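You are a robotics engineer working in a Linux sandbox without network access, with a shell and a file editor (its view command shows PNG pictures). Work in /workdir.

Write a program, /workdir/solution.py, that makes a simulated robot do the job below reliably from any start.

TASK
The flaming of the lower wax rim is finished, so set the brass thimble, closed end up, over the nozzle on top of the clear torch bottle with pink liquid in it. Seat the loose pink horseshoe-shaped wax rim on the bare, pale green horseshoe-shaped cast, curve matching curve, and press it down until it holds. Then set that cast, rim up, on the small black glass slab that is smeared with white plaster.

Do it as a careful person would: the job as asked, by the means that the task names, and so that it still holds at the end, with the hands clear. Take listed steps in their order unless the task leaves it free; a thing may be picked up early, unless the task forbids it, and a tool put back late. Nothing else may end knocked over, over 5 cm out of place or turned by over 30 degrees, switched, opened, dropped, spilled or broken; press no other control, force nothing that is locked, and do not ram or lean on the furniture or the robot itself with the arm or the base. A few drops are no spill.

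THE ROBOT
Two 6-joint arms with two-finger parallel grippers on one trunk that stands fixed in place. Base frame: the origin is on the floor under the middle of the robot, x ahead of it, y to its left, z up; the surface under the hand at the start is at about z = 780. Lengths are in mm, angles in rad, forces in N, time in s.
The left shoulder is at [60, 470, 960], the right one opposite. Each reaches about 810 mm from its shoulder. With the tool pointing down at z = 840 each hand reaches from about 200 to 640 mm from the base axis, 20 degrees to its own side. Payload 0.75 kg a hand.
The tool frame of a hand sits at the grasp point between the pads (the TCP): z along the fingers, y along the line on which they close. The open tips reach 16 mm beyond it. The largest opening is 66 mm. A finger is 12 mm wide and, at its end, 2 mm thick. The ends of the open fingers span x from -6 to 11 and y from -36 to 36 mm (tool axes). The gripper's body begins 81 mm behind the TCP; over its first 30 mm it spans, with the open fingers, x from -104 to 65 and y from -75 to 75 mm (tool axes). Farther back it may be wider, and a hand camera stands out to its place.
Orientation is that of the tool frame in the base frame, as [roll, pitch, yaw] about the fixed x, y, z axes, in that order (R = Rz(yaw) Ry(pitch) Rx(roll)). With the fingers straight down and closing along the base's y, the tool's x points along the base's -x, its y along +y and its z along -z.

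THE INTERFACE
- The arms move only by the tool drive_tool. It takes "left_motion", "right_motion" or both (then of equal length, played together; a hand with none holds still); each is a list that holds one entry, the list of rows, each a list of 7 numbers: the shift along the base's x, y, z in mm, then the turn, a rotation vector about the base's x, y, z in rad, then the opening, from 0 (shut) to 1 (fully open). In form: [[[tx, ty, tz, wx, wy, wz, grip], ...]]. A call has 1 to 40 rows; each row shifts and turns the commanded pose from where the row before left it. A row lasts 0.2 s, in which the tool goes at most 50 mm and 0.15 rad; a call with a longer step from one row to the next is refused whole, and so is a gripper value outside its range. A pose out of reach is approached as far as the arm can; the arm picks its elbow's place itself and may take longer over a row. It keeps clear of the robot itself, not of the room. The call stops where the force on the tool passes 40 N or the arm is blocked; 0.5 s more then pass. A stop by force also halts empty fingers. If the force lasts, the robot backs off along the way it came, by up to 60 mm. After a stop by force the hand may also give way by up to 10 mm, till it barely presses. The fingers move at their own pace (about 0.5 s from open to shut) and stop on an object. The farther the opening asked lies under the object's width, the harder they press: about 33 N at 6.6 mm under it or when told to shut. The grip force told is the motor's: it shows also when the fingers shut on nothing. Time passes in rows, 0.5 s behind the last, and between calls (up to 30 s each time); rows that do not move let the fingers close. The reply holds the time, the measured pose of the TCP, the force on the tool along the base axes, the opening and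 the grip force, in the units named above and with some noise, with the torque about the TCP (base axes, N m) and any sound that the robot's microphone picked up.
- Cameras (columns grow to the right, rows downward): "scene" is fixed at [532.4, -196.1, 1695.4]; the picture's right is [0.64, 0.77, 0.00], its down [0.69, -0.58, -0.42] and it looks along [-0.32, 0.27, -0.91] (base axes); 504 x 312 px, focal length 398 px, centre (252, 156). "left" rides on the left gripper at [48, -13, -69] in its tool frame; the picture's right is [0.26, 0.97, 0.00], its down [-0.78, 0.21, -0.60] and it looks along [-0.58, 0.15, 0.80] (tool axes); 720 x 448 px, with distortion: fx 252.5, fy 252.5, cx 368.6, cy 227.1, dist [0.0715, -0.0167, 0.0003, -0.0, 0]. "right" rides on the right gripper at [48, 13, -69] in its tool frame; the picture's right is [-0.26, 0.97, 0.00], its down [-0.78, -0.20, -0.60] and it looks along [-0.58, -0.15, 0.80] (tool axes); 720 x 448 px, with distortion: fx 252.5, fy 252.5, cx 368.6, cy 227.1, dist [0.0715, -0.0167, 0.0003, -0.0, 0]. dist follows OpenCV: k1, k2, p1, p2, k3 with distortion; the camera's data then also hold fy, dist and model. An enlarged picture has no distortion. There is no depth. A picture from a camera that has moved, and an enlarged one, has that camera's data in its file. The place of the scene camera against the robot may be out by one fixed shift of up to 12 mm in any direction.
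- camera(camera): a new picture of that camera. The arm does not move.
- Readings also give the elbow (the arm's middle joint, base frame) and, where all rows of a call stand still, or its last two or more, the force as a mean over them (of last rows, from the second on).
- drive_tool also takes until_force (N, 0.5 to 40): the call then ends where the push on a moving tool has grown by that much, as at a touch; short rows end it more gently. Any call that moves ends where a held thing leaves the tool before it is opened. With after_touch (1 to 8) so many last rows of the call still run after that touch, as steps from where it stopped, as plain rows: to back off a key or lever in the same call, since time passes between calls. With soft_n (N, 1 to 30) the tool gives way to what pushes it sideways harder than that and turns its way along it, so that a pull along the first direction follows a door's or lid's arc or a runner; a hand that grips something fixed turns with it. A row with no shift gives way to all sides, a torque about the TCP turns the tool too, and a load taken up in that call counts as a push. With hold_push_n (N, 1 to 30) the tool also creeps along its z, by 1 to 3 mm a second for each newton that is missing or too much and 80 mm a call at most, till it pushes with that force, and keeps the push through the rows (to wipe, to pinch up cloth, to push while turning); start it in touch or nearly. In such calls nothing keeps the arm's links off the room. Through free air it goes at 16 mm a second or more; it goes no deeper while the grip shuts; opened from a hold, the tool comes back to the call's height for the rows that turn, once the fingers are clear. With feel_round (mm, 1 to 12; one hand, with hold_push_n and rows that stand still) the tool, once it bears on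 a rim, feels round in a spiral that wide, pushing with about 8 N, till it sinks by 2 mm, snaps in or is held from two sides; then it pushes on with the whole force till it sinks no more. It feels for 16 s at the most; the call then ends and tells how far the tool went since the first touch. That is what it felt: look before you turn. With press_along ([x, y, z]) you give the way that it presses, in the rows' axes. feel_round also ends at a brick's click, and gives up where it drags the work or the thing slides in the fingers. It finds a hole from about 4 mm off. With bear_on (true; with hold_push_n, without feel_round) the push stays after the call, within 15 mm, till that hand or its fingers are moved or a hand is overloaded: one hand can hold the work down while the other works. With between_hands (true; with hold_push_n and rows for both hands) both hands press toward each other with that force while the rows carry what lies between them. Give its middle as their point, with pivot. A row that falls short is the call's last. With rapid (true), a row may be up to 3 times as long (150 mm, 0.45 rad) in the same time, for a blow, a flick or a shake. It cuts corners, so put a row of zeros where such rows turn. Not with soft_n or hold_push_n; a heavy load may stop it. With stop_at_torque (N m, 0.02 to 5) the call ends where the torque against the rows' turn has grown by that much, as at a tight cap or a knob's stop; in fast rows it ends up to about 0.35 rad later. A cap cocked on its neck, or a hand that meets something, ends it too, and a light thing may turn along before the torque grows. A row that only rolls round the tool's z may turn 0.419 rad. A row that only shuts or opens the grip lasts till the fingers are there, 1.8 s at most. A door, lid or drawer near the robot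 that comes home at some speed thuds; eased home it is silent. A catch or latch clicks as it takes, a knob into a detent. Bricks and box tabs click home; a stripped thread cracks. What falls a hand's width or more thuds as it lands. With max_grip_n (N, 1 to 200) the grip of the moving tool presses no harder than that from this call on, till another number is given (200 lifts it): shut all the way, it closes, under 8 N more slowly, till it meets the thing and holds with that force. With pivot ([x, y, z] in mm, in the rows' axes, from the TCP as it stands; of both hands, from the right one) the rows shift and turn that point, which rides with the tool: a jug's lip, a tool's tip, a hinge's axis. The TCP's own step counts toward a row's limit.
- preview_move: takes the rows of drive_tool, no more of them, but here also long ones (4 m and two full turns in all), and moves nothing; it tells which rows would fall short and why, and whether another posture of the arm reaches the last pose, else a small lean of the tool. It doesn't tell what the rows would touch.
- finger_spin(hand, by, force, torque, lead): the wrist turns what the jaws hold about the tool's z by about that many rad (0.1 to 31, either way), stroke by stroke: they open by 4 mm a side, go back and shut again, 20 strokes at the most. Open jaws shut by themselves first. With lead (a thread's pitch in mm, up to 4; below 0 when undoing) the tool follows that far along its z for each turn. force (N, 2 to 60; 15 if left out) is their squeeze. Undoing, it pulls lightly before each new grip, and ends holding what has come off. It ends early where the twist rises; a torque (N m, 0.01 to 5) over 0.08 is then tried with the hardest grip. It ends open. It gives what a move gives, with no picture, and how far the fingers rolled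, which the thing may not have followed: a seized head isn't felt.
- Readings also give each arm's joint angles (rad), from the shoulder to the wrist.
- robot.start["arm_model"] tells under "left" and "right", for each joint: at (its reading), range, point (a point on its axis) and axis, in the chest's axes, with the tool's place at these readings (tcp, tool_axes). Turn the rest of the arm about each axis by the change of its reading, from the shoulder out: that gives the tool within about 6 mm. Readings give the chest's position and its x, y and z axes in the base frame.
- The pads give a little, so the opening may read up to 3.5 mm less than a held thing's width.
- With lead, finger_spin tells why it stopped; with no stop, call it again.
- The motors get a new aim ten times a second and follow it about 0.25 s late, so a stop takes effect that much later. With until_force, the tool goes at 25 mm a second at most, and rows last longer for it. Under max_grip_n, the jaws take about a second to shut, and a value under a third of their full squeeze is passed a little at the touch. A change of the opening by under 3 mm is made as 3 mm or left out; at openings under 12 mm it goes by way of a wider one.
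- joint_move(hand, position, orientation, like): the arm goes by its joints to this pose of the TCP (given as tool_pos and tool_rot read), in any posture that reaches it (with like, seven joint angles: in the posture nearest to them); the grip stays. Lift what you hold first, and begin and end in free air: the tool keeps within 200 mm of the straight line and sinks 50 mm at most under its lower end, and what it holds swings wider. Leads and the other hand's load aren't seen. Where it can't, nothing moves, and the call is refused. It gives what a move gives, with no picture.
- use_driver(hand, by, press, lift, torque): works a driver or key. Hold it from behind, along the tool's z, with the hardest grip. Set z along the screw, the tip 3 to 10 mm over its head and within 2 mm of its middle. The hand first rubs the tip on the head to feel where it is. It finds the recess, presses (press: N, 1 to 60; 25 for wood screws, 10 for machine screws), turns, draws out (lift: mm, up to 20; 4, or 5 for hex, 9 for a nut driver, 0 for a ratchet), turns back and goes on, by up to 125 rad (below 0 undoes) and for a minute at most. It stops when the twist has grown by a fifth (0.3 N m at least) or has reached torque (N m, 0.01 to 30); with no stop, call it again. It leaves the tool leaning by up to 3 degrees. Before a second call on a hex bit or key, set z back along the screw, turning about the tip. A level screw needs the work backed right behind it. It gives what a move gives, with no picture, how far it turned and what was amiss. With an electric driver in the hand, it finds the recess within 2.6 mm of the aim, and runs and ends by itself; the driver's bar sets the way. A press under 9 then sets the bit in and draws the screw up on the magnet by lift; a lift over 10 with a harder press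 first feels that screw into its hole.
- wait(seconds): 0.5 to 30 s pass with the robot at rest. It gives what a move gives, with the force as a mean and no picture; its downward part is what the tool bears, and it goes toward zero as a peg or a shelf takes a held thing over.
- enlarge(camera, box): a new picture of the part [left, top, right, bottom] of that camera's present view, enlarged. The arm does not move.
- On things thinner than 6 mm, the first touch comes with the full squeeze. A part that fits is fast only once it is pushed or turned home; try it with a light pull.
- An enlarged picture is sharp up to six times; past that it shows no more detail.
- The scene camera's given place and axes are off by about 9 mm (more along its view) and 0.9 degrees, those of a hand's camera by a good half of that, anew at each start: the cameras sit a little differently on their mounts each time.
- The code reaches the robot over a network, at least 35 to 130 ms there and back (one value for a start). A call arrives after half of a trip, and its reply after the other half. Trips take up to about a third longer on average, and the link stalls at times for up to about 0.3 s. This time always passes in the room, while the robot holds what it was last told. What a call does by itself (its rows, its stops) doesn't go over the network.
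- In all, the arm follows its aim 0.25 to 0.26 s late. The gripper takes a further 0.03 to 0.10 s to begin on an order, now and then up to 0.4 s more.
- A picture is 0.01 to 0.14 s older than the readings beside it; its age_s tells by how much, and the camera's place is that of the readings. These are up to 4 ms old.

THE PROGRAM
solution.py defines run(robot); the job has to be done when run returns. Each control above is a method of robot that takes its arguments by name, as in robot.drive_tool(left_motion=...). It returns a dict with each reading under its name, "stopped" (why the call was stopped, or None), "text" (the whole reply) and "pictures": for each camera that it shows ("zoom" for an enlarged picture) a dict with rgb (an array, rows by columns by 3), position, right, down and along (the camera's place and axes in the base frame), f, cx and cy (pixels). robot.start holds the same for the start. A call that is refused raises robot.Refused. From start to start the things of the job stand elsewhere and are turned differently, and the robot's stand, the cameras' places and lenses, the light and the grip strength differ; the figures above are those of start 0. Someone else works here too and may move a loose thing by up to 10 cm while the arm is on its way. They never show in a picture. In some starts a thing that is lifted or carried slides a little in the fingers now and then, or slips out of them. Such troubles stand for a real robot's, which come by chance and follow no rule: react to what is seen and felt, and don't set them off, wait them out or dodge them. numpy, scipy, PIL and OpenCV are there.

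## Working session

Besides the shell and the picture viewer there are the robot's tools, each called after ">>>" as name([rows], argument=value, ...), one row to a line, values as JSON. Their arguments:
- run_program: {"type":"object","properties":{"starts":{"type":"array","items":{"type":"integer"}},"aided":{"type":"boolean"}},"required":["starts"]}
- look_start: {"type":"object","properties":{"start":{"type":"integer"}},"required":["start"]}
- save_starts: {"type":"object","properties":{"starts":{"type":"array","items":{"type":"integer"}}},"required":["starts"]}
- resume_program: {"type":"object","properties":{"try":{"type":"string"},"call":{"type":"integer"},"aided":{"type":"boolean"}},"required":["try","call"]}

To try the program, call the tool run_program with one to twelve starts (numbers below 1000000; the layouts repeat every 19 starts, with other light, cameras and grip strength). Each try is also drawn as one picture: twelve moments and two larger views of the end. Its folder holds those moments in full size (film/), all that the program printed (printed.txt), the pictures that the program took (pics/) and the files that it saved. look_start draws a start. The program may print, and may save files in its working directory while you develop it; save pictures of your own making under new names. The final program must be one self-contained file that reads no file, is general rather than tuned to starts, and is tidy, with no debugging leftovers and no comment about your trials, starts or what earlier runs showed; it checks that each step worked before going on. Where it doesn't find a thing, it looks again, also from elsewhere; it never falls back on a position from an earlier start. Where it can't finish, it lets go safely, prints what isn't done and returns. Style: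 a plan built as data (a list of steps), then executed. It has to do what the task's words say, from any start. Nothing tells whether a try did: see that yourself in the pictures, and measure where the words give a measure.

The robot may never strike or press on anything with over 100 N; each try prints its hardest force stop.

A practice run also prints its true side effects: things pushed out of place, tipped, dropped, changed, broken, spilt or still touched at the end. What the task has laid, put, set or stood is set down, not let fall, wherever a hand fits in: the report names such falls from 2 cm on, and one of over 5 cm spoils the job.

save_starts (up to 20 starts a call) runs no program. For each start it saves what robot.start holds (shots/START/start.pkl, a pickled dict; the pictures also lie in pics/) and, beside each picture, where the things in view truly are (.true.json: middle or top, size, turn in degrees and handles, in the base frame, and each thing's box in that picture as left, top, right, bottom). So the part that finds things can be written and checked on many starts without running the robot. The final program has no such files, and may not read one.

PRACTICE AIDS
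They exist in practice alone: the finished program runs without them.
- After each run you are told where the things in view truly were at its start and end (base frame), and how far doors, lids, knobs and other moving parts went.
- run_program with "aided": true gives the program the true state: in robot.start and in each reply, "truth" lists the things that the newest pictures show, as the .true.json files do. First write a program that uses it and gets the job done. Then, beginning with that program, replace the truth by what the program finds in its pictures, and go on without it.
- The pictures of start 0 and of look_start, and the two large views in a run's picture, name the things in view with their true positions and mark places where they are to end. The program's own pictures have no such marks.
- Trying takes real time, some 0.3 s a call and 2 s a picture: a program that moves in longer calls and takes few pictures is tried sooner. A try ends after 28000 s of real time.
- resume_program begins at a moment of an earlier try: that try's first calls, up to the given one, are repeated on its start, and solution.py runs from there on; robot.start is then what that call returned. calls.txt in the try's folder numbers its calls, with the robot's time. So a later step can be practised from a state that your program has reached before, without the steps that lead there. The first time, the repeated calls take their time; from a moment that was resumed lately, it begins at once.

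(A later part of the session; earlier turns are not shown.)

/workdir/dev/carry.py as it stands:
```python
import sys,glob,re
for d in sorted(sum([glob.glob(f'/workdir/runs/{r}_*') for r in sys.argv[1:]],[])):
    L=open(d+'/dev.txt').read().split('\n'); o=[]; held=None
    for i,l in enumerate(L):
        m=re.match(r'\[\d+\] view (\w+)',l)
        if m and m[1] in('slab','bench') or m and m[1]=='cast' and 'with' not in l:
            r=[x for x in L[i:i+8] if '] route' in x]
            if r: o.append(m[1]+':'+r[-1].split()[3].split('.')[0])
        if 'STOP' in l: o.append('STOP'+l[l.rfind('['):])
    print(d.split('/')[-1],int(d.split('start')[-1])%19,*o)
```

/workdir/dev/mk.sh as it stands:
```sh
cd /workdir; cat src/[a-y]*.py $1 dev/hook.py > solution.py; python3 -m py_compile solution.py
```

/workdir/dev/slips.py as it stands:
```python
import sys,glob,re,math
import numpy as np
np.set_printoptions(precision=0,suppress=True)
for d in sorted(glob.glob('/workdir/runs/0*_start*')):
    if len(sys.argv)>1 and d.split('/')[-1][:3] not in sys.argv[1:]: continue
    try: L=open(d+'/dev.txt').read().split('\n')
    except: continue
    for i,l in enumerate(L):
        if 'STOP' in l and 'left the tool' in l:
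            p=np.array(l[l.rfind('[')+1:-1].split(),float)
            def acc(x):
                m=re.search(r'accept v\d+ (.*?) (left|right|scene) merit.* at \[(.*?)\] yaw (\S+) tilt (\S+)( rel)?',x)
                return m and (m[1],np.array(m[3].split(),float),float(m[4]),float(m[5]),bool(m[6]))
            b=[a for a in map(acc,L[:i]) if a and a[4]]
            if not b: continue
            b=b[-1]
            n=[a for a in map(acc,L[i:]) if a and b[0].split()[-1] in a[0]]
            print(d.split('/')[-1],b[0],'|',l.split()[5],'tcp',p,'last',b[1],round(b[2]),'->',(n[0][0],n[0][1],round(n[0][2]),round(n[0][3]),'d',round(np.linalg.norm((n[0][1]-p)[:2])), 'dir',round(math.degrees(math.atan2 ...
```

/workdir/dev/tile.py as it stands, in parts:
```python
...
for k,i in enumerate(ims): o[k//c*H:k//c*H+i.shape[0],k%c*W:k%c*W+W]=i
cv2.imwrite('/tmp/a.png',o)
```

>>> run_program(starts=[116,117,149])

```text
start 116: the program ran to its end; ended at 265 s after 180 calls; force stops 0; side effects: none; picture: runs/039_start116/film.png
truly, at the start (base frame, mm): tall snuffing thimble middle [437.0, 7.0, 797.0], turned 104.0 degrees; torch head middle [351.0, -140.0, 916.0], turned 95.0 degrees; lower jaw cast middle [334.0, 252.0, 791.0], turned 36.0 degrees; mixing slab middle [468.0, 109.0, 782.0], turned 80.0 degrees; alcohol torch middle [351.0, -140.0, 843.0], turned 95.0 degrees; plaster lump middle [449.0, 147.0, 789.0], turned 83.0 degrees; lower wax rim middle [344.0, 20.0, 790.0], turned -90.0 degrees; wax stick middle [679.0, 243.0, 785.0], turned -117.0 degrees; wax spatula middle [684.0, 280.0, 790.0], turned -130.0 degrees; cream note middle [737.0, 470.0, 1015.0], its own corners [[740.0, 502.0, 981.0], [736.0, 444.0, 971.0], [737.0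, 436.0, 1051.0], [737.0, 497.0, 1053.0]], 9% lying open; wax stick middle [694.0, 239.0, 786.0], turned -120.0 degrees; spirit lamp middle [703.0, 364.0, 802.0], turned -90.0 degrees; hot rim plate middle [570.0, -134.0, 789.0], turned -87.0 degrees; brass filler cap middle [726.0, 341.0, 806.0], turned -90.0 degrees; kitchen timer middle [785.0, 85.0, 1065.0], turned -90.0 degrees; pliers handle middle [732.0, 249.0, 784.0], turned to 0.0 degrees (shut 0.0, open -22.0)
truly, at the end (base frame, mm): tall snuffing thimble middle [437.0, 7.0, 797.0], turned 104.0 degrees; torch head middle [351.0, -140.0, 916.0], turned 95.0 degrees; lower jaw cast middle [476.0, 81.0, 796.0], turned 35.0 degrees; mixing slab middle [468.0, 109.0, 782.0], turned 80.0 degrees; alcohol torch middle [351.0, -140.0, 843.0], turned 95.0 degrees; plaster lump middle [449.0, 147.0, 789.0], turned 83.0 degrees; sponge middle [555.0, -350.0, 796.0]; lower wax rim middle [479.0, 76.0, 809.0], turned 36.0 degrees
truly, parts that move: pliers handle turns from 0 (shut) to -22 (open) degrees: 0 at the start, 0 to 0 on the way, 0 at the end; tooth box lid turns from 0 (shut) to 170 (open) degrees: -0 at the start, -0 to -0 on the way, -0 at the end; tooth box lid turns from 0 (shut) to 170 (open) degrees: -0 at the start, -0 to -0 on the way, -0 at the end; tooth box lid turns from 0 (shut) to 170 (open) degrees: -0 at the start, -0 to -0 on the way, -0 at the end
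 found [-127.2 -194.    -0.    -0.1   -0.  -125.1]
stopped in row 3 (left hand): the held thing left the tool; the commanded pose is now the measured one
 found [-119.9 -193.    -0.3    0.5   -0.4 -127. ]
TAKEN 0 left 52.1
other seat
 found [ 17.8  -6.   13.8 -12.6  15.4   0.6]
TAKEN 1 left 51.8
other seat
other seat
other seat
other seat
other seat
other seat
 found [ 15.   -2.2  10.2 -24.3   5.4 -25.5]
TAKEN 2 left 51.8
stopped in row 8 (left hand): the held thing left the tool; the commanded pose is now the measured one
the left hand has lost its hold
the left hand has lost its hold
the left hand has lost its hold
other seat
the left hand has lost its hold
other seat
the left hand has lost its hold
the left hand has lost its hold
other seat
the left hand has lost its hold
the left hand has lost its hold
the left hand has lost its hold
other seat
the left hand has lost its hold
other seat
the left hand has lost its hold
the left hand has lost its hold
the left hand has lost its hold
other seat
the left hand has lost its hold
the left hand has lost its hold
other seat
the left hand has lost its hold
other seat
the left hand has lost its hold
the left hand has lost its hold
other seat
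the left hand has lost its hold
other seat
other seat
the left hand has lost its hold
other seat
other seat
other seat
the left hand has lost its hold
 found [ 13.8  -6.5  10.1 -25.6   7.8 -33.8]
TAKEN 3 left 51.8
 found [  7.9  -6.1  14.5  -6.   19.5 -27.4]
TAKEN 4 left 51.8
True

start 117: the program ran to its end; ended at 195 s after 143 calls; force stops 0; side effects: none; picture: runs/039_start117/film.png
truly, at the start (base frame, mm): tall snuffing thimble middle [314.0, -157.0, 797.0], turned -54.0 degrees; torch head middle [441.0, -11.0, 916.0], turned 86.0 degrees; lower jaw cast middle [347.0, 173.0, 791.0], turned -15.0 degrees; mixing slab middle [490.0, 117.0, 782.0], turned -38.0 degrees; alcohol torch middle [441.0, -11.0, 843.0], turned 86.0 degrees; lower wax rim middle [344.0, 20.0, 790.0], turned -90.0 degrees; plaster lump middle [532.0, 116.0, 789.0], turned -35.0 degrees; hot rim plate middle [570.0, -134.0, 789.0], turned -87.0 degrees
truly, at the end (base frame, mm): tall snuffing thimble middle [314.0, -157.0, 797.0], turned -54.0 degrees; torch head middle [441.0, -11.0, 916.0], turned 86.0 degrees; lower jaw cast middle [468.0, 121.0, 796.0], turned 52.0 degrees; mixing slab middle [490.0, 117.0, 782.0], turned -38.0 degrees; lower wax rim middle [472.0, 118.0, 809.0], turned 51.0 degrees; sponge middle [555.0, -350.0, 796.0]; alcohol torch middle [441.0, -11.0, 843.0], turned 86.0 degrees
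truly, parts that move: tooth box lid turns from 0 (shut) to 170 (open) degrees: -0 at the start, -0 to -0 on the way, -0 at the end; pliers handle turns from 0 (shut) to -22 (open) degrees: 0 at the start, 0 to 0 on the way, 0 at the end
 found [  37.4 -147.2   -0.2    0.1    0.   -74.8]
TAKEN 0 left 52.7
 found [  6.8 -28.6   6.   10.4  12.    3.8]
TAKEN 1 left 52.7
other seat
 found [  0.3  38.7   8.8 -15.   -3.2 -26.3]
TAKEN 2 left 52.7
 found [-18.1  20.4  10.8 -23.9  -0.8   5.7]
TAKEN 3 left 52.7
other seat
other seat
other seat
other seat
 found [ 21.7 -16.2   7.3  14.1  11.8  34. ]
TAKEN 4 left 52.7
True

start 149: the program ran to its end; ended at 251 s after 193 calls; force stops 0; side effects: none; picture: runs/039_start149/film.png
truly, at the start (base frame, mm): tall snuffing thimble middle [451.0, -207.0, 797.0], turned -119.0 degrees; torch head middle [480.0, -110.0, 916.0], turned 72.0 degrees; lower jaw cast middle [285.0, 114.0, 791.0], turned -67.0 degrees; mixing slab middle [498.0, 76.0, 782.0], turned 24.0 degrees; alcohol torch middle [480.0, -110.0, 843.0], turned 72.0 degrees; lower wax rim middle [344.0, -30.0, 790.0], turned -90.0 degrees; hot rim plate middle [570.0, -184.0, 789.0], turned -87.0 degrees; plaster lump middle [519.0, 113.0, 789.0], turned 27.0 degrees; sponge middle [555.0, -400.0, 796.0]
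truly, at the end (base frame, mm): tall snuffing thimble middle [451.0, -207.0, 797.0], turned -119.0 degrees; torch head middle [480.0, -110.0, 916.0], turned 72.0 degrees; lower jaw cast middle [473.0, 63.0, 796.0], turned -141.0 degrees; mixing slab middle [498.0, 76.0, 782.0], turned 24.0 degrees; alcohol torch middle [480.0, -110.0, 843.0], turned 72.0 degrees; sponge middle [555.0, -400.0, 796.0]; lower wax rim middle [470.0, 67.0, 809.0], turned -142.0 degrees
truly, parts that move: tooth box lid turns from 0 (shut) to 170 (open) degrees: -0 at the start, -0 to -0 on the way, -0 at the end; pliers handle turns from 0 (shut) to -22 (open) degrees: 0 at the start, 0 to 0 on the way, 0 at the end; tooth box lid turns from 0 (shut) to 170 (open) degrees: -0 at the start, -0 to -0 on the way, -0 at the end; tooth box lid turns from 0 (shut) to 170 (open) degrees: -0 at the start, -0 to -0 on the way, -0 at the end; tooth box lid turns from 0 (shut) to 170 (open) degrees: -0 at the start, -0 to -0 on the way, -0 at the end; tooth box lid turns from 0 (shut) to 170 (open) degrees: -0 at the start, -0 to -0 on the way, -0 at the end
 found [155.   -1.2  -0.   -0.   -0.1 -23. ]
TAKEN 0 left 52.8
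 found [-19.5  22.9  10.4 -25.9   1.5  -7.2]
TAKEN 1 left 52.8
 found [ 16.7  -4.   13.2 -15.7  11.9   0.8]
the left hand has lost its hold
 found [ 13.9   4.4  12.5 -17.   10.   -3.8]
TAKEN 2 left 52.8
other seat
 found [-24.8  20.9  11.6 -24.   -6.5  30.2]
TAKEN 3 left 52.8
 found [-16.4   7.3  13.3 -13.  -15.  -11.7]
TAKEN 4 left 52.8
stopped in row 17 (left hand): the held thing left the tool; the commanded pose is now the measured one
True
```

```bash
cd /workdir && python3 dev/slips.py 039 | sed 's/array//g'; for s in 116 149; do grep -v "follow\|candidate" runs/039_start$s/dev.txt | sed 's/con 0.00 ag.... *. len//; s/  */ /g' | grep -B5 -A1 "STOP\|lost its" | cut -c1-170 | head -34; echo; done
```

```text
039_start116 rim | 8 tcp [328. 268. 844.] last [351. 261. 826.] 9 -> ('rim', ([353., 260., 797.]), 3, 24, 'd', 26, 'dir', 332) 
039_start149 rim | 1 tcp [316. 108. 837.] last [294.  92. 839.] -66 -> ('rim', ([302.,  98., 802.]), -71, 20, 'd', 16, 'dir', 281) 
039_start149 cast with the rim | 17 tcp [454.  41. 849.] last [289. 110. 814.] -66 -> ('cast with the rim', ([451.,  22., 794.]), -114, 9, 'd', 18, 'dir', 328) 
[10] accept v017 rim left merit 0.97 333 sur 1.28 at [347.2 18.2 790.3] yaw -89.7 tilt 0.0
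[10] align [-0.7 2.5 1.6 -0.1 0.2 -0.1]
[12] accept v018 rim left merit 0.94 320 sur 1.26 at [346.5 18.7 790.4] yaw -89.7 tilt 0.0
[12] align [-0.2 1.3 -0.6 -0.3 0.4 -0.2]
[13] width 52.90 11.10
[14] STOP stopped in row 3 (left hand): the held thing left the tool; the commanded pose is now the measured one [361.6 24.6 825.1]
[14] TROUBLE stopped in row 3 (left hand): the held thing left the tool; the commanded pose is now the measured one
--
[76] align [-1.8 -0.5 -0.6 0.3 -0.5 -0.2]
[77] width 51.80 11.90
[79] accept v052 rim left merit 0.87 227 sur 0.70 at [351.1 260.6 826. ] yaw 9.1 tilt 28.1 rel [-18.8 0.3 27.3] miss [ 0.3 -1.2 -0.7 -2. -0.1 -0.1]
[79] view cast [0. 0. 0.] 275.66 357.34
[79] route left 0 2.06 1.47 23.93
[80] STOP stopped in row 8 (left hand): the held thing left the tool; the commanded pose is now the measured one [328.4 268.1 843.7]
[80] TROUBLE stopped in row 8 (left hand): the held thing left the tool; the commanded pose is now the measured one
[80] view cast [21.2 21.2 0. ] 351.60 400.48
[80] route left 0 2.04 11.04 23.98
[81] TROUBLE the left hand has lost its hold
[81] view cast [21.2 21.2 0. ] 393.64 454.93
[81] route left 0 1.43 19.95 24.03
[82] TROUBLE the left hand has lost its hold
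[82] view cast [60. 0. 0.] 522.13 523.13
[82] route left 0 0.00 25.08 42.89
[83] TROUBLE the left hand has lost its hold
[83] TROUBLE other seat
[83] view cast [60. 0. 0.] 435.69 436.69
[83] route left 0 11.98 42.33 36.98
[84] TROUBLE the left hand has lost its hold
[84] TROUBLE other seat
[84] view cast [42.4 42.4 0. ] 445.70 446.70
[84] route left 0 2.00 37.76 25.94
[85] TROUBLE the left hand has lost its hold
[85] view cast [60. 0. 0.] 514.48 515.48
[85] route left 0 3.23 27.90 36.93

[50] accept v039 rim left merit 0.98 433 sur 1.50 at [296.4 91.7 803.3] yaw -66.2 tilt 20.0
[50] align [ 0.7 -0.7 -0.2 0.3 0.2 0.4]
[52] accept v040 rim left merit 0.99 381 sur 1.21 at [296.6 91.8 803.4] yaw -66.2 tilt 19.9
[52] align [ 1.7 -0.5 -0.5 0.2 -0.2 0.2]
[53] width 52.80 11.30
[55] STOP stopped in row 1 (left hand): the held thing left the tool; the commanded pose is now the measured one [315.9 107.5 837.3]
[56] TROUBLE the left hand has lost its hold
[62] accept v041 rim left merit 0.97 con 0.79 ag 0.97 len 418 sur 2.24 at [302.5 98.2 802.3] yaw -70.7 tilt 20.3
--
[149] align [-0. -0.8 -0.9 0.2 -0.1 -0.1]
[150] width 53.40 11.20
[152] accept v099 cast with the rim left merit 1.00 612 sur 0.45 at [288.9 109.5 814.4] yaw -66.3 tilt 0.4 rel [23.9 -0.4 32.3] miss [ 0.2 0.1 0.3 0.1 -0.5 0.3]
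[152] view slab [-21.2 -21.2 0. ] 501.14 620.39
[152] route left 851.95 1.86 23.29 26.12
[153] STOP stopped in row 17 (left hand): the held thing left the tool; the commanded pose is now the measured one [454. 40.7 849.1]
[153] TROUBLE stopped in row 17 (left hand): the held thing left the tool; the commanded pose is now the measured one
```

```bash
cd /workdir && bash dev/mk.sh
```

```text
(no output)
```

>>> run_program(starts=[156,157,158,160,161,162,163,165,166,167,168,172])

```text
start 156: the program ran to its end; ended at 118 s after 89 calls; force stops 0; side effects: none; picture: runs/040_start156/film.png
truly, at the start (base frame, mm): tall snuffing thimble middle [381.0, -140.0, 797.0], turned 137.0 degrees; torch head middle [442.0, -58.0, 916.0], turned 113.0 degrees; lower jaw cast middle [359.0, 186.0, 791.0], turned -112.0 degrees; mixing slab middle [509.0, 83.0, 782.0], turned 101.0 degrees; alcohol torch middle [442.0, -58.0, 843.0], turned 114.0 degrees; lower wax rim middle [344.0, 20.0, 790.0], turned -90.0 degrees; plaster lump middle [478.0, 112.0, 789.0], turned 104.0 degrees; hot rim plate middle [570.0, -134.0, 789.0], turned -87.0 degrees; sponge middle [555.0, -350.0, 796.0]
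truly, at the end (base frame, mm): tall snuffing thimble middle [440.0, -59.0, 926.0], turned 171.0 degrees; torch head middle [442.0, -58.0, 916.0], turned 113.0 degrees; lower jaw cast middle [524.0, 63.0, 796.0], turned 41.0 degrees; mixing slab middle [509.0, 83.0, 782.0], turned 101.0 degrees; alcohol torch middle [442.0, -58.0, 843.0], turned 113.0 degrees; sponge middle [555.0, -350.0, 796.0]; plaster lump middle [478.0, 112.0, 789.0], turned 104.0 degrees
truly, parts that move: curing box door turns from 0 (shut) to 115 (open) degrees: 0 at the start, 0 to 0 on the way, 0 at the end; start button slides from 0 (shut) to 3 (open) mm: -0 at the start, -0 to -0 on the way, -0 at the end; tooth box lid turns from 0 (shut) to 170 (open) degrees: -0 at the start, -0 to -0 on the way, -0 at the end; tooth box lid turns from 0 (shut) to 170 (open) degrees: -0 at the start, -0 to -0 on the way, -0 at the end; tooth box lid turns from 0 (shut) to 170 (open) degrees: -0 at the start, -0 to -0 on the way, -0 at the end; tooth box lid turns from 0 (shut) to 170 (open) degrees: -0 at the start, -0 to -0 on the way, -0 at the end; pliers handle turns from 0 (shut) to -22 (open) degrees: 0 at the start, 0 to 0 on the way, 0 at the end

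start 157: the program ran to its end; ended at 114 s after 89 calls; force stops 0; side effects: none; picture: runs/040_start157/film.png
truly, at the start (base frame, mm): tall snuffing thimble middle [251.0, -69.0, 797.0], turned -23.0 degrees; torch head middle [466.0, -72.0, 916.0], turned -44.0 degrees; lower jaw cast middle [287.0, 270.0, 791.0], turned -82.0 degrees; mixing slab middle [474.0, 124.0, 782.0], turned 29.0 degrees; alcohol torch middle [466.0, -72.0, 843.0], turned -44.0 degrees; lower wax rim middle [344.0, 70.0, 790.0], turned -90.0 degrees; plaster lump middle [492.0, 163.0, 789.0], turned 32.0 degrees; hot rim plate middle [570.0, -84.0, 789.0], turned -87.0 degrees
truly, at the end (base frame, mm): tall snuffing thimble middle [464.0, -75.0, 926.0], turned -137.0 degrees; torch head middle [466.0, -72.0, 916.0], turned -44.0 degrees; lower jaw cast middle [449.0, 109.0, 796.0], turned -120.0 degrees; mixing slab middle [474.0, 124.0, 782.0], turned 30.0 degrees; lower wax rim middle [444.0, 112.0, 809.0], turned -121.0 degrees; plaster lump middle [492.0, 163.0, 789.0], turned 33.0 degrees; alcohol torch middle [466.0, -72.0, 843.0], turned -44.0 degrees; sponge middle [555.0, -300.0, 796.0]
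truly, parts that move: curing box door turns from 0 (shut) to 115 (open) degrees: 0 at the start, 0 to 0 on the way, 0 at the end; start button slides from 0 (shut) to 3 (open) mm: -0 at the start, -0 to -0 on the way, -0 at the end; tooth box lid turns from 0 (shut) to 170 (open) degrees: -0 at the start, -0 to -0 on the way, -0 at the end; tooth box lid turns from 0 (shut) to 170 (open) degrees: -0 at the start, -0 to -0 on the way, -0 at the end; tooth box lid turns from 0 (shut) to 170 (open) degrees: -0 at the start, -0 to -0 on the way, -0 at the end; tooth box lid turns from 0 (shut) to 170 (open) degrees: -0 at the start, -0 to -0 on the way, -0 at the end; pliers handle turns from 0 (shut) to -22 (open) degrees: 0 at the start, 0 to 0 on the way, 0 at the end; tooth box lid turns from 0 (shut) to 170 (open) degrees: -0 at the start, -0 to -0 on the way, -0 at the end

start 158: the program ran to its end; ended at 164 s after 130 calls; force stops 0; side effects: none; picture: runs/040_start158/film.png
truly, at the start (base frame, mm): tall snuffing thimble middle [279.0, 17.0, 797.0], turned -81.0 degrees; torch head middle [480.0, -85.0, 916.0], turned -172.0 degrees; lower jaw cast middle [362.0, 164.0, 791.0], turned 142.0 degrees; mixing slab middle [505.0, 125.0, 782.0], turned 33.0 degrees; lower wax rim middle [344.0, 20.0, 790.0], turned -90.0 degrees; alcohol torch middle [480.0, -85.0, 843.0], turned -172.0 degrees; plaster lump middle [520.0, 164.0, 789.0], turned 36.0 degrees; hot rim plate middle [570.0, -134.0, 789.0], turned -87.0 degrees
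truly, at the end (base frame, mm): tall snuffing thimble middle [480.0, -86.0, 926.0], turned 139.0 degrees; torch head middle [480.0, -85.0, 916.0], turned -172.0 degrees; lower jaw cast middle [481.0, 109.0, 796.0], turned -117.0 degrees; mixing slab middle [505.0, 125.0, 782.0], turned 33.0 degrees; lower wax rim middle [476.0, 112.0, 809.0], turned -117.0 degrees; alcohol torch middle [480.0, -85.0, 843.0], turned -172.0 degrees; sponge middle [555.0, -350.0, 796.0]; plaster lump middle [520.0, 164.0, 789.0], turned 36.0 degrees
truly, parts that move: curing box door turns from 0 (shut) to 115 (open) degrees: 0 at the start, 0 to 0 on the way, 0 at the end; tooth box lid turns from 0 (shut) to 170 (open) degrees: -0 at the start, -0 to -0 on the way, -0 at the end; tooth box lid turns from 0 (shut) to 170 (open) degrees: -0 at the start, -0 to -0 on the way, -0 at the end; tooth box lid turns from 0 (shut) to 170 (open) degrees: -0 at the start, -0 to -0 on the way, -0 at the end; tooth box lid turns from 0 (shut) to 170 (open) degrees: -0 at the start, -0 to -0 on the way, -0 at the end; pliers handle turns from 0 (shut) to -22 (open) degrees: 0 at the start, 0 to 0 on the way, 0 at the end; tooth box lid turns from 0 (shut) to 170 (open) degrees: -0 at the start, -0 to -0 on the way, -0 at the end
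stopped in row 6 (left hand): the held thing left the tool; the commanded pose is now the measured one
stopped in row 13 (left hand): the held thing left the tool; the commanded pose is now the measured one

start 160: the program ran to its end; ended at 120 s after 83 calls; force stops 0; side effects: none; picture: runs/040_start160/film.png
truly, at the start (base frame, mm): tall snuffing thimble middle [340.0, -263.0, 797.0], turned 153.0 degrees; torch head middle [406.0, -211.0, 916.0], turned 79.0 degrees; lower jaw cast middle [302.0, 124.0, 791.0], turned 140.0 degrees; mixing slab middle [496.0, 133.0, 782.0], turned -96.0 degrees; alcohol torch middle [406.0, -211.0, 843.0], turned 79.0 degrees; lower wax rim middle [344.0, -30.0, 790.0], turned -90.0 degrees; plaster lump middle [518.0, 96.0, 789.0], turned -93.0 degrees; hot rim plate middle [570.0, -184.0, 789.0], turned -87.0 degrees; sponge middle [555.0, -400.0, 796.0]
truly, at the end (base frame, mm): tall snuffing thimble middle [406.0, -211.0, 926.0], turned 77.0 degrees; torch head middle [406.0, -211.0, 916.0], turned 79.0 degrees; lower jaw cast middle [487.0, 163.0, 796.0], turned -125.0 degrees; mixing slab middle [496.0, 133.0, 782.0], turned -96.0 degrees; alcohol torch middle [406.0, -211.0, 843.0], turned 79.0 degrees; lower wax rim middle [483.0, 166.0, 809.0], turned -125.0 degrees; sponge middle [555.0, -400.0, 796.0]; hot rim plate middle [570.0, -184.0, 789.0], turned -87.0 degrees
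truly, parts that move: curing box door turns from 0 (shut) to 115 (open) degrees: 0 at the start, 0 to 0 on the way, 0 at the end; start button slides from 0 (shut) to 3 (open) mm: -0 at the start, -0 to -0 on the way, -0 at the end; tooth box lid turns from 0 (shut) to 170 (open) degrees: -0 at the start, -0 to -0 on the way, -0 at the end; pliers handle turns from 0 (shut) to -22 (open) degrees: 0 at the start, 0 to 0 on the way, 0 at the end

start 161: the program ran to its end; ended at 115 s after 80 calls; force stops 0; side effects: none; picture: runs/040_start161/film.png
truly, at the start (base frame, mm): tall snuffing thimble middle [275.0, -106.0, 797.0], turned -95.0 degrees; torch head middle [426.0, -127.0, 916.0], turned -97.0 degrees; lower jaw cast middle [336.0, 253.0, 791.0], turned -27.0 degrees; mixing slab middle [482.0, 77.0, 782.0], turned 146.0 degrees; lower wax rim middle [344.0, 20.0, 790.0], turned -90.0 degrees; plaster lump middle [440.0, 75.0, 789.0], turned 149.0 degrees; alcohol torch middle [426.0, -127.0, 843.0], turned -97.0 degrees; hot rim plate middle [570.0, -134.0, 789.0], turned -87.0 degrees
truly, at the end (base frame, mm): tall snuffing thimble middle [425.0, -127.0, 926.0], turned -171.0 degrees; torch head middle [426.0, -127.0, 916.0], turned -97.0 degrees; lower jaw cast middle [512.0, 73.0, 796.0], turned 72.0 degrees; mixing slab middle [482.0, 77.0, 782.0], turned 146.0 degrees; alcohol torch middle [426.0, -127.0, 843.0], turned -97.0 degrees; sponge middle [555.0, -350.0, 796.0]; plaster lump middle [440.0, 75.0, 789.0], turned 149.0 degrees
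truly, parts that move: curing box door turns from 0 (shut) to 115 (open) degrees: 0 at the start, 0 to 0 on the way, 0 at the end; start button slides from 0 (shut) to 3 (open) mm: -0 at the start, -0 to -0 on the way, -0 at the end; tooth box lid turns from 0 (shut) to 170 (open) degrees: -0 at the start, -0 to -0 on the way, -0 at the end; tooth box lid turns from 0 (shut) to 170 (open) degrees: -0 at the start, -0 to -0 on the way, -0 at the end; tooth box lid turns from 0 (shut) to 170 (open) degrees: -0 at the start, -0 to -0 on the way, -0 at the end; pliers handle turns from 0 (shut) to -22 (open) degrees: 0 at the start, 0 to 0 on the way, 0 at the end

start 162: the program ran to its end; ended at 131 s after 99 calls; force stops 0; side effects: none; picture: runs/040_start162/film.png
truly, at the start (base frame, mm): tall snuffing thimble middle [372.0, -84.0, 797.0], turned 132.0 degrees; torch head middle [401.0, -193.0, 916.0], turned 62.0 degrees; lower jaw cast middle [318.0, 251.0, 791.0], turned -13.0 degrees; mixing slab middle [469.0, 158.0, 782.0], turned 137.0 degrees; lower wax rim middle [344.0, 20.0, 790.0], turned -90.0 degrees; alcohol torch middle [401.0, -193.0, 843.0], turned 62.0 degrees; plaster lump middle [427.0, 163.0, 789.0], turned 140.0 degrees; hot rim plate middle [570.0, -134.0, 789.0], turned -87.0 degrees
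truly, at the end (base frame, mm): tall snuffing thimble middle [402.0, -192.0, 926.0], turned 117.0 degrees; torch head middle [401.0, -193.0, 916.0], turned 61.0 degrees; lower jaw cast middle [496.0, 150.0, 796.0], turned 62.0 degrees; mixing slab middle [469.0, 158.0, 782.0], turned 137.0 degrees; alcohol torch middle [401.0, -193.0, 843.0], turned 61.0 degrees; plaster lump middle [427.0, 163.0, 789.0], turned 140.0 degrees; lower wax rim middle [501.0, 147.0, 809.0], turned 62.0 degrees; sponge middle [555.0, -350.0, 796.0]
truly, parts that move: tooth box lid turns from 0 (shut) to 170 (open) degrees: -0 at the start, -0 to -0 on the way, -0 at the end; curing box door turns from 0 (shut) to 115 (open) degrees: 0 at the start, 0 to 0 on the way, 0 at the end; tooth box lid turns from 0 (shut) to 170 (open) degrees: -0 at the start, -0 to -0 on the way, -0 at the end; tooth box lid turns from 0 (shut) to 170 (open) degrees: -0 at the start, -0 to -0 on the way, -0 at the end; start button slides from 0 (shut) to 3 (open) mm: -0 at the start, -0 to -0 on the way, -0 at the end; tooth box lid turns from 0 (shut) to 170 (open) degrees: -0 at the start, -0 to -0 on the way, -0 at the end; pliers handle turns from 0 (shut) to -22 (open) degrees: 0 at the start, 0 to 0 on the way, 0 at the end
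the thimble is not where it was

start 163: the program ran to its end; ended at 113 s after 86 calls; force stops 0; side effects: none; picture: runs/040_start163/film.png
truly, at the start (base frame, mm): tall snuffing thimble middle [340.0, -172.0, 797.0], turned 47.0 degrees; torch head middle [427.0, -108.0, 916.0], turned -47.0 degrees; lower jaw cast middle [421.0, 217.0, 791.0], turned 177.0 degrees; mixing slab middle [484.0, 62.0, 782.0], turned -120.0 degrees; alcohol torch middle [427.0, -108.0, 843.0], turned -47.0 degrees; lower wax rim middle [344.0, 20.0, 790.0], turned -90.0 degrees; plaster lump middle [489.0, 20.0, 789.0], turned -117.0 degrees; hot rim plate middle [570.0, -134.0, 789.0], turned -87.0 degrees
truly, at the end (base frame, mm): tall snuffing thimble middle [427.0, -109.0, 926.0], turned 100.0 degrees; torch head middle [427.0, -108.0, 916.0], turned -47.0 degrees; lower jaw cast middle [489.0, 92.0, 796.0], turned -150.0 degrees; mixing slab middle [484.0, 62.0, 782.0], turned -120.0 degrees; alcohol torch middle [427.0, -108.0, 843.0], turned -47.0 degrees; sponge middle [555.0, -350.0, 796.0]; lower wax rim middle [486.0, 96.0, 809.0], turned -150.0 degrees
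truly, parts that move: curing box door turns from 0 (shut) to 115 (open) degrees: 0 at the start, 0 to 0 on the way, 0 at the end; tooth box lid turns from 0 (shut) to 170 (open) degrees: -0 at the start, -0 to -0 on the way, -0 at the end; start button slides from 0 (shut) to 3 (open) mm: -0 at the start, -0 to -0 on the way, -0 at the end; tooth box lid turns from 0 (shut) to 170 (open) degrees: -0 at the start, -0 to -0 on the way, -0 at the end; tooth box lid turns from 0 (shut) to 170 (open) degrees: -0 at the start, -0 to -0 on the way, -0 at the end; tooth box lid turns from 0 (shut) to 170 (open) degrees: -0 at the start, -0 to -0 on the way, -0 at the end; tooth box lid turns from 0 (shut) to 170 (open) degrees: -0 at the start, -0 to -0 on the way, -0 at the end; pliers handle turns from 0 (shut) to -22 (open) degrees: 0 at the start, 0 to 0 on the way, 0 at the end

start 165: the program ran to its end; ended at 108 s after 87 calls; force stops 0; side effects: none; picture: runs/040_start165/film.png
truly, at the start (base frame, mm): tall snuffing thimble middle [322.0, -180.0, 797.0], turned 17.0 degrees; torch head middle [377.0, -87.0, 916.0], turned -92.0 degrees; lower jaw cast middle [330.0, 115.0, 791.0], turned -54.0 degrees; mixing slab middle [469.0, 171.0, 782.0], turned -160.0 degrees; alcohol torch middle [377.0, -87.0, 843.0], turned -92.0 degrees; lower wax rim middle [344.0, 20.0, 790.0], turned -90.0 degrees; plaster lump middle [446.0, 136.0, 789.0], turned -157.0 degrees; hot rim plate middle [570.0, -134.0, 789.0], turned -87.0 degrees
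truly, at the end (base frame, mm): tall snuffing thimble middle [377.0, -88.0, 926.0], turned -33.0 degrees; torch head middle [377.0, -87.0, 916.0], turned -92.0 degrees; lower jaw cast middle [477.0, 189.0, 796.0], turned -100.0 degrees; mixing slab middle [469.0, 171.0, 782.0], turned -160.0 degrees; alcohol torch middle [377.0, -87.0, 843.0], turned -92.0 degrees; lower wax rim middle [472.0, 190.0, 809.0], turned -100.0 degrees; plaster lump middle [446.0, 136.0, 789.0], turned -157.0 degrees; sponge middle [555.0, -350.0, 796.0]
truly, parts that move: curing box door turns from 0 (shut) to 115 (open) degrees: 0 at the start, 0 to 0 on the way, 0 at the end; kitchen scale tare button slides from 0 (shut) to 2 (open) mm: -0 at the start, -0 to -0 on the way, -0 at the end; tooth box lid turns from 0 (shut) to 170 (open) degrees: -0 at the start, -0 to -0 on the way, -0 at the end; pliers handle turns from 0 (shut) to -22 (open) degrees: 0 at the start, 0 to 0 on the way, 0 at the end

start 166: the program ran to its end; ended at 115 s after 92 calls; force stops 0; side effects: none; picture: runs/040_start166/film.png
truly, at the start (base frame, mm): tall snuffing thimble middle [470.0, -19.0, 797.0], turned 86.0 degrees; torch head middle [444.0, -166.0, 916.0], turned -126.0 degrees; lower jaw cast middle [409.0, 276.0, 791.0], turned -53.0 degrees; mixing slab middle [500.0, 129.0, 782.0], turned 172.0 degrees; alcohol torch middle [444.0, -166.0, 843.0], turned -126.0 degrees; lower wax rim middle [394.0, 20.0, 790.0], turned -90.0 degrees; plaster lump middle [463.0, 109.0, 789.0], turned 175.0 degrees
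truly, at the end (base frame, mm): tall snuffing thimble middle [442.0, -167.0, 926.0], turned 119.0 degrees; torch head middle [444.0, -166.0, 916.0], turned -126.0 degrees; lower jaw cast middle [515.0, 142.0, 796.0], turned -128.0 degrees; mixing slab middle [500.0, 129.0, 782.0], turned 172.0 degrees; alcohol torch middle [444.0, -166.0, 843.0], turned -126.0 degrees; lower wax rim middle [511.0, 145.0, 809.0], turned -128.0 degrees; plaster lump middle [463.0, 109.0, 789.0], turned 175.0 degrees
truly, parts that move: tooth box lid turns from 0 (shut) to 170 (open) degrees: -0 at the start, -0 to -0 on the way, -0 at the end; curing box door turns from 0 (shut) to 115 (open) degrees: 0 at the start, 0 to 0 on the way, 0 at the end; top drawer slides from 0 (shut) to 320 (open) mm: 0 at the start, 0 to 0 on the way, 0 at the end; start button slides from 0 (shut) to 3 (open) mm: -0 at the start, -0 to -0 on the way, -0 at the end; pliers handle turns from 0 (shut) to -22 (open) degrees: 0 at the start, 0 to 0 on the way, 0 at the end; tooth box lid turns from 0 (shut) to 170 (open) degrees: -0 at the start, -0 to -0 on the way, -0 at the end; tooth box lid turns from 0 (shut) to 170 (open) degrees: -0 at the start, -0 to -0 on the way, -0 at the end

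start 167: the program ran to its end; ended at 122 s after 87 calls; force stops 0; side effects: none; picture: runs/040_start167/film.png
truly, at the start (base frame, mm): tall snuffing thimble middle [251.0, -9.0, 797.0], turned 176.0 degrees; torch head middle [425.0, -67.0, 916.0], turned 145.0 degrees; lower jaw cast middle [372.0, 218.0, 791.0], turned 69.0 degrees; mixing slab middle [478.0, 86.0, 782.0], turned -13.0 degrees; alcohol torch middle [425.0, -67.0, 843.0], turned 145.0 degrees; lower wax rim middle [344.0, 20.0, 790.0], turned -90.0 degrees; plaster lump middle [517.0, 103.0, 789.0], turned -10.0 degrees; hot rim plate middle [570.0, -134.0, 789.0], turned -87.0 degrees; wax stick middle [679.0, 243.0, 785.0], turned -117.0 degrees; wax spatula middle [684.0, 280.0, 790.0], turned -130.0 degrees; wax stick middle [694.0, 239.0, 786.0], turned -120.0 degrees; kitchen timer middle [785.0, 85.0, 1065.0], turned -90.0 degrees; dial middle [785.0, 85.0, 1096.0], turned to 0.0 degrees (shut 0.0, open 355.0)
truly, at the end (base frame, mm): tall snuffing thimble middle [424.0, -67.0, 926.0], turned 49.0 degrees; torch head middle [425.0, -67.0, 916.0], turned 145.0 degrees; lower jaw cast middle [463.0, 73.0, 796.0], turned 47.0 degrees; mixing slab middle [478.0, 86.0, 782.0], turned -13.0 degrees; alcohol torch middle [425.0, -67.0, 843.0], turned 145.0 degrees; sponge middle [555.0, -350.0, 796.0]; lower wax rim middle [467.0, 69.0, 809.0], turned 47.0 degrees
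truly, parts that move: dial turns from 0 (shut) to 355 (open) degrees: 0 at the start, 0 to 0 on the way, 0 at the end; curing box door turns from 0 (shut) to 115 (open) degrees: 0 at the start, 0 to 0 on the way, 0 at the end; tooth box lid turns from 0 (shut) to 170 (open) degrees: -0 at the start, -0 to -0 on the way, -0 at the end; tooth box lid turns from 0 (shut) to 170 (open) degrees: -0 at the start, -0 to -0 on the way, -0 at the end; tooth box lid turns from 0 (shut) to 170 (open) degrees: -0 at the start, -0 to -0 on the way, -0 at the end; tooth box lid turns from 0 (shut) to 170 (open) degrees: -0 at the start, -0 to -0 on the way, -0 at the end; pliers handle turns from 0 (shut) to -22 (open) degrees: 0 at the start, 0 to 0 on the way, 0 at the end

start 168: the program ran to its end; ended at 120 s after 95 calls; force stops 0; side effects: none; picture: runs/040_start168/film.png
truly, at the start (base frame, mm): tall snuffing thimble middle [451.0, -207.0, 797.0], turned -119.0 degrees; torch head middle [480.0, -110.0, 916.0], turned 72.0 degrees; lower jaw cast middle [285.0, 114.0, 791.0], turned -67.0 degrees; mixing slab middle [498.0, 76.0, 782.0], turned 24.0 degrees; lower wax rim middle [344.0, -30.0, 790.0], turned -90.0 degrees; alcohol torch middle [480.0, -110.0, 843.0], turned 72.0 degrees; plaster lump middle [519.0, 113.0, 789.0], turned 27.0 degrees
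truly, at the end (base frame, mm): tall snuffing thimble middle [476.0, -110.0, 926.0], turned 176.0 degrees; torch head middle [480.0, -110.0, 916.0], turned 72.0 degrees; lower jaw cast middle [472.0, 64.0, 796.0], turned -126.0 degrees; mixing slab middle [498.0, 76.0, 782.0], turned 24.0 degrees; alcohol torch middle [480.0, -110.0, 843.0], turned 72.0 degrees; sponge middle [555.0, -400.0, 796.0]; lower wax rim middle [468.0, 67.0, 809.0], turned -126.0 degrees
truly, parts that move: curing box door turns from 0 (shut) to 115 (open) degrees: 0 at the start, 0 to 0 on the way, 0 at the end; start button slides from 0 (shut) to 3 (open) mm: -0 at the start, -0 to -0 on the way, -0 at the end; tooth box lid turns from 0 (shut) to 170 (open) degrees: -0 at the start, -0 to -0 on the way, -0 at the end; tooth box lid turns from 0 (shut) to 170 (open) degrees: -0 at the start, -0 to -0 on the way, -0 at the end; tooth box lid turns from 0 (shut) to 170 (open) degrees: -0 at the start, -0 to -0 on the way, -0 at the end; tooth box lid turns from 0 (shut) to 170 (open) degrees: -0 at the start, -0 to -0 on the way, -0 at the end; tooth box lid turns from 0 (shut) to 170 (open) degrees: -0 at the start, -0 to -0 on the way, -0 at the end; dial turns from 0 (shut) to 355 (open) degrees: 0 at the start, 0 to 0 on the way, 0 at the end
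the thimble is not where it was

start 172: the program ran to its end; ended at 125 s after 93 calls; force stops 0; side effects: none; picture: runs/040_start172/film.png
truly, at the start (base frame, mm): tall snuffing thimble middle [406.0, -63.0, 797.0], turned 179.0 degrees; torch head middle [523.0, 46.0, 916.0], turned 26.0 degrees; lower jaw cast middle [321.0, 214.0, 791.0], turned 102.0 degrees; mixing slab middle [527.0, 168.0, 782.0], turned -154.0 degrees; lower wax rim middle [394.0, 70.0, 790.0], turned -90.0 degrees; alcohol torch middle [523.0, 46.0, 843.0], turned 26.0 degrees; plaster lump middle [507.0, 130.0, 789.0], turned -151.0 degrees; hot rim plate middle [620.0, -84.0, 789.0], turned -87.0 degrees
truly, at the end (base frame, mm): tall snuffing thimble middle [521.0, 46.0, 926.0], turned 172.0 degrees; torch head middle [523.0, 46.0, 916.0], turned 26.0 degrees; lower jaw cast middle [553.0, 174.0, 796.0], turned 59.0 degrees; mixing slab middle [527.0, 168.0, 782.0], turned -154.0 degrees; plaster lump middle [507.0, 130.0, 789.0], turned -151.0 degrees; lower wax rim middle [557.0, 171.0, 809.0], turned 58.0 degrees; sponge middle [605.0, -300.0, 796.0]
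truly, parts that move: top drawer slides from 0 (shut) to 320 (open) mm: 0 at the start, 0 to 0 on the way, 0 at the end; curing box door turns from 0 (shut) to 115 (open) degrees: 0 at the start, 0 to 0 on the way, 0 at the end; tooth box lid turns from 0 (shut) to 170 (open) degrees: -0 at the start, -0 to -0 on the way, -0 at the end; tooth box lid turns from 0 (shut) to 170 (open) degrees: -0 at the start, -0 to -0 on the way, -0 at the end; tooth box lid turns from 0 (shut) to 170 (open) degrees: -0 at the start, -0 to -0 on the way, -0 at the end; tooth box lid turns from 0 (shut) to 170 (open) degrees: -0 at the start, -0 to -0 on the way, -0 at the end; tooth box lid turns from 0 (shut) to 170 (open) degrees: -0 at the start, -0 to -0 on the way, -0 at the end; pliers handle turns from 0 (shut) to -22 (open) degrees: 0 at the start, 0 to 0 on the way, 0 at the end
```

```bash
cd /workdir && python3 dev/sum.py 040 | sed 's/\[[0-5]\]v0[0-9]* [a-z]* merit 0...; //g' | cut -c1-300; python3 dev/slips.py 040 | sed 's/array//g'; python3 dev/carry.py 040; for d in runs/040_*; do echo $(basename $d) $(grep '\] rel \[' $d/dev.txt | sed -n '3,5p' | sed 's/\[[0-9]*\] rel//; s/  */ /g'); done; python3 - <<'E'
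import glob,cv2,numpy as np
ims=[]
for d in sorted(glob.glob('/workdir/runs/040_*')):
    f=sorted(glob.glob(d+'/v*_cast with the rim.jpg'))[-2]; im=cv2.imread(f); s=300/max(im.shape[:2]); im=cv2.resize(im,None,fx=s,fy=s); c=np.zeros((230,300,3),'u1'); c[:min(230,im.shape[0]),:im.shape[1]]=im[:230]; cv2.putText(c,d[-3:],(5,20),0,.6,(0,255,255),2); ims.append(c)
cv2.imwrite('/tmp/a.png',np.vstack([np.hstack(ims[i:i+4]) for i in (0,4,8)]))
E
```

```text
040_start156 [17]v020 thimble sur 10; [51] SNAP
040_start157 [17]v020 thimble sur 5; [48] SNAP
040_start158 [64] SNAP; [84] STOP stopped in row 6 (left hand): the held thing left the tool; the commanded pose is now the measured o; [84] T: stopped in row 6 (left hand): the held thing left the tool; the commanded pose is now the measured one; [90]v069 rej cast with the rim right 0.90; [90]v070 
040_start160 [19]route-4.95; [49] SNAP
040_start161 [45] SNAP
040_start162 [8]v016 rej thimble right 0.00; [8] T: the thimble is not where it was; [12]v018 rej upturned thimble left 0.00; [12]v019 rej upturned thimble scene 0.14; [60] SNAP; [93]v075 cast with the rim sur 6
040_start163 [48] SNAP; [62]v048 rej slab right 0.39
040_start165 [51] SNAP; [52]v047 cast sur 6
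040_start166 [46] SNAP; [82]v066 thimble sur 8; [87]v069 rej upturned thimble left 0.00
040_start167 [48] SNAP; [50]v043 rim sur 5
040_start168 [7]v013 rej thimble right 0.00; [7] T: the thimble is not where it was; [12]v015 rej thimble left 0.00; [34]v030 torch merit 0.67; [41]v034 rej rim left 0.00; [41]v035 rej rim right 0.00; [58] SNAP
040_start172 [59] SNAP
040_start158 cast with the rim | 6 tcp [361. 146. 852.] last [365. 164. 814.] 141 -> ('cast with the rim', ([342., 135., 790.]), 144, 0, 'd', 22, 'dir', 68) 
040_start158 cast with the rim | 13 tcp [425.  89. 851.] last [340. 136. 814.] 143 -> ('cast with the rim', ([387.,  72., 790.]), 173, 0, 'd', 42, 'dir', 60) 
040_start156 4 cast:858 slab:863
040_start157 5 cast:856 slab:853
040_start158 6 cast:864 slab:852 STOP[361.4 145.6 852.1] slab:850 STOP[424.9  88.6 850.6] slab:871
040_start160 8 cast:861 slab:0
040_start161 9 cast:864 slab:872
040_start162 10 cast:0 slab:863
040_start163 11 cast:864 slab:855
040_start165 13 cast:848 slab:863
040_start166 14 cast:853 slab:0
040_start167 15 cast:838 slab:854
040_start168 16 cast:0 slab:0
040_start172 1 cast:859 slab:860
040_start156 [-0.2 -0.1 0.6 -0.1 -0. -0.1] [-0. -0.1 0.9 -0.1 0.2 -0.1] [-0.3 -3.2 13. -0.5 -0.1 -0.2]
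040_start157 [-0.2 0. -0.6 -0.1 -0.4 -0. ] [-0.1 0. -0.6 -0. -0.4 -0. ] [-0.3 -3.2 13.4 -0.5 -0.7 -0. ]
040_start158 [-0.1 -0.5 0.6 0.2 -0.2 -0. ] [-0.1 -0.5 0.8 0.1 -0.4 -0.1] [-0.2 -3.4 12.9 -1.1 0.3 0.2]
040_start160 [-0.2 -0.1 0.2 0.1 0.4 0.2] [-0.2 -0.2 0.5 0.1 0.3 0.3] [-0.3 -3.2 13.5 0.2 -0.3 0.3]
040_start161 [-0.1 -0.2 0.4 -0.2 -0.3 -0.4] [-0.1 -0.2 0.3 -0.2 -0.5 -0.4] [-0.3 -3.4 13.9 -1.1 -0.4 -0.8]
040_start162 [-0.2 -0.2 0.6 0.2 -0.3 0.1] [-0.2 -0.2 0.7 0.3 -0.4 0.2] [-0.3 -3.4 14. -0.7 -0.6 0. ]
040_start163 [-0.1 0.1 -0.3 0.2 0.1 0.1] [-0. -0. -0. 0.2 -0.1 0.1] [-0.2 -3.4 13.8 -0.8 0. 0.6]
040_start165 [ 0.5 -0.6 1.3 -0. -0.6 0.7] [-0. -0.6 0.9 0.1 -0.5 0.8] [-0.2 -2.6 12.8 0.5 -0.5 0.9]
040_start166 [-0.2 -0.1 0.6 0.1 -0.1 -0.2] [-0.2 -0.2 0.8 0.2 -0.1 -0.2] [-0.4 -3.2 13.6 -0.5 -0.7 -0.5]
040_start167 [ 0.2 -0.9 1.6 -0.8 -0.1 0.2] [ 0.2 -0.9 1.7 -0.7 -0.2 0.2] [ 0.1 -3.7 13.8 -1.3 -0.1 -0.1]
040_start168 [-0.1 -0.2 -0.3 -0.1 -0.2 -0.1] [-0.1 -0.2 -0.2 -0.2 -0.2 -0. ] [-0.3 -3.3 13.6 -0.5 -0.4 -0.3]
040_start172 [ 0.3 -1.4 0.1 0.1 0. -0.1] [ 0.3 -1.4 0.4 0.3 0.1 -0. ] [ 0.1 -4.1 13.6 0.7 -0.1 0.1]
```

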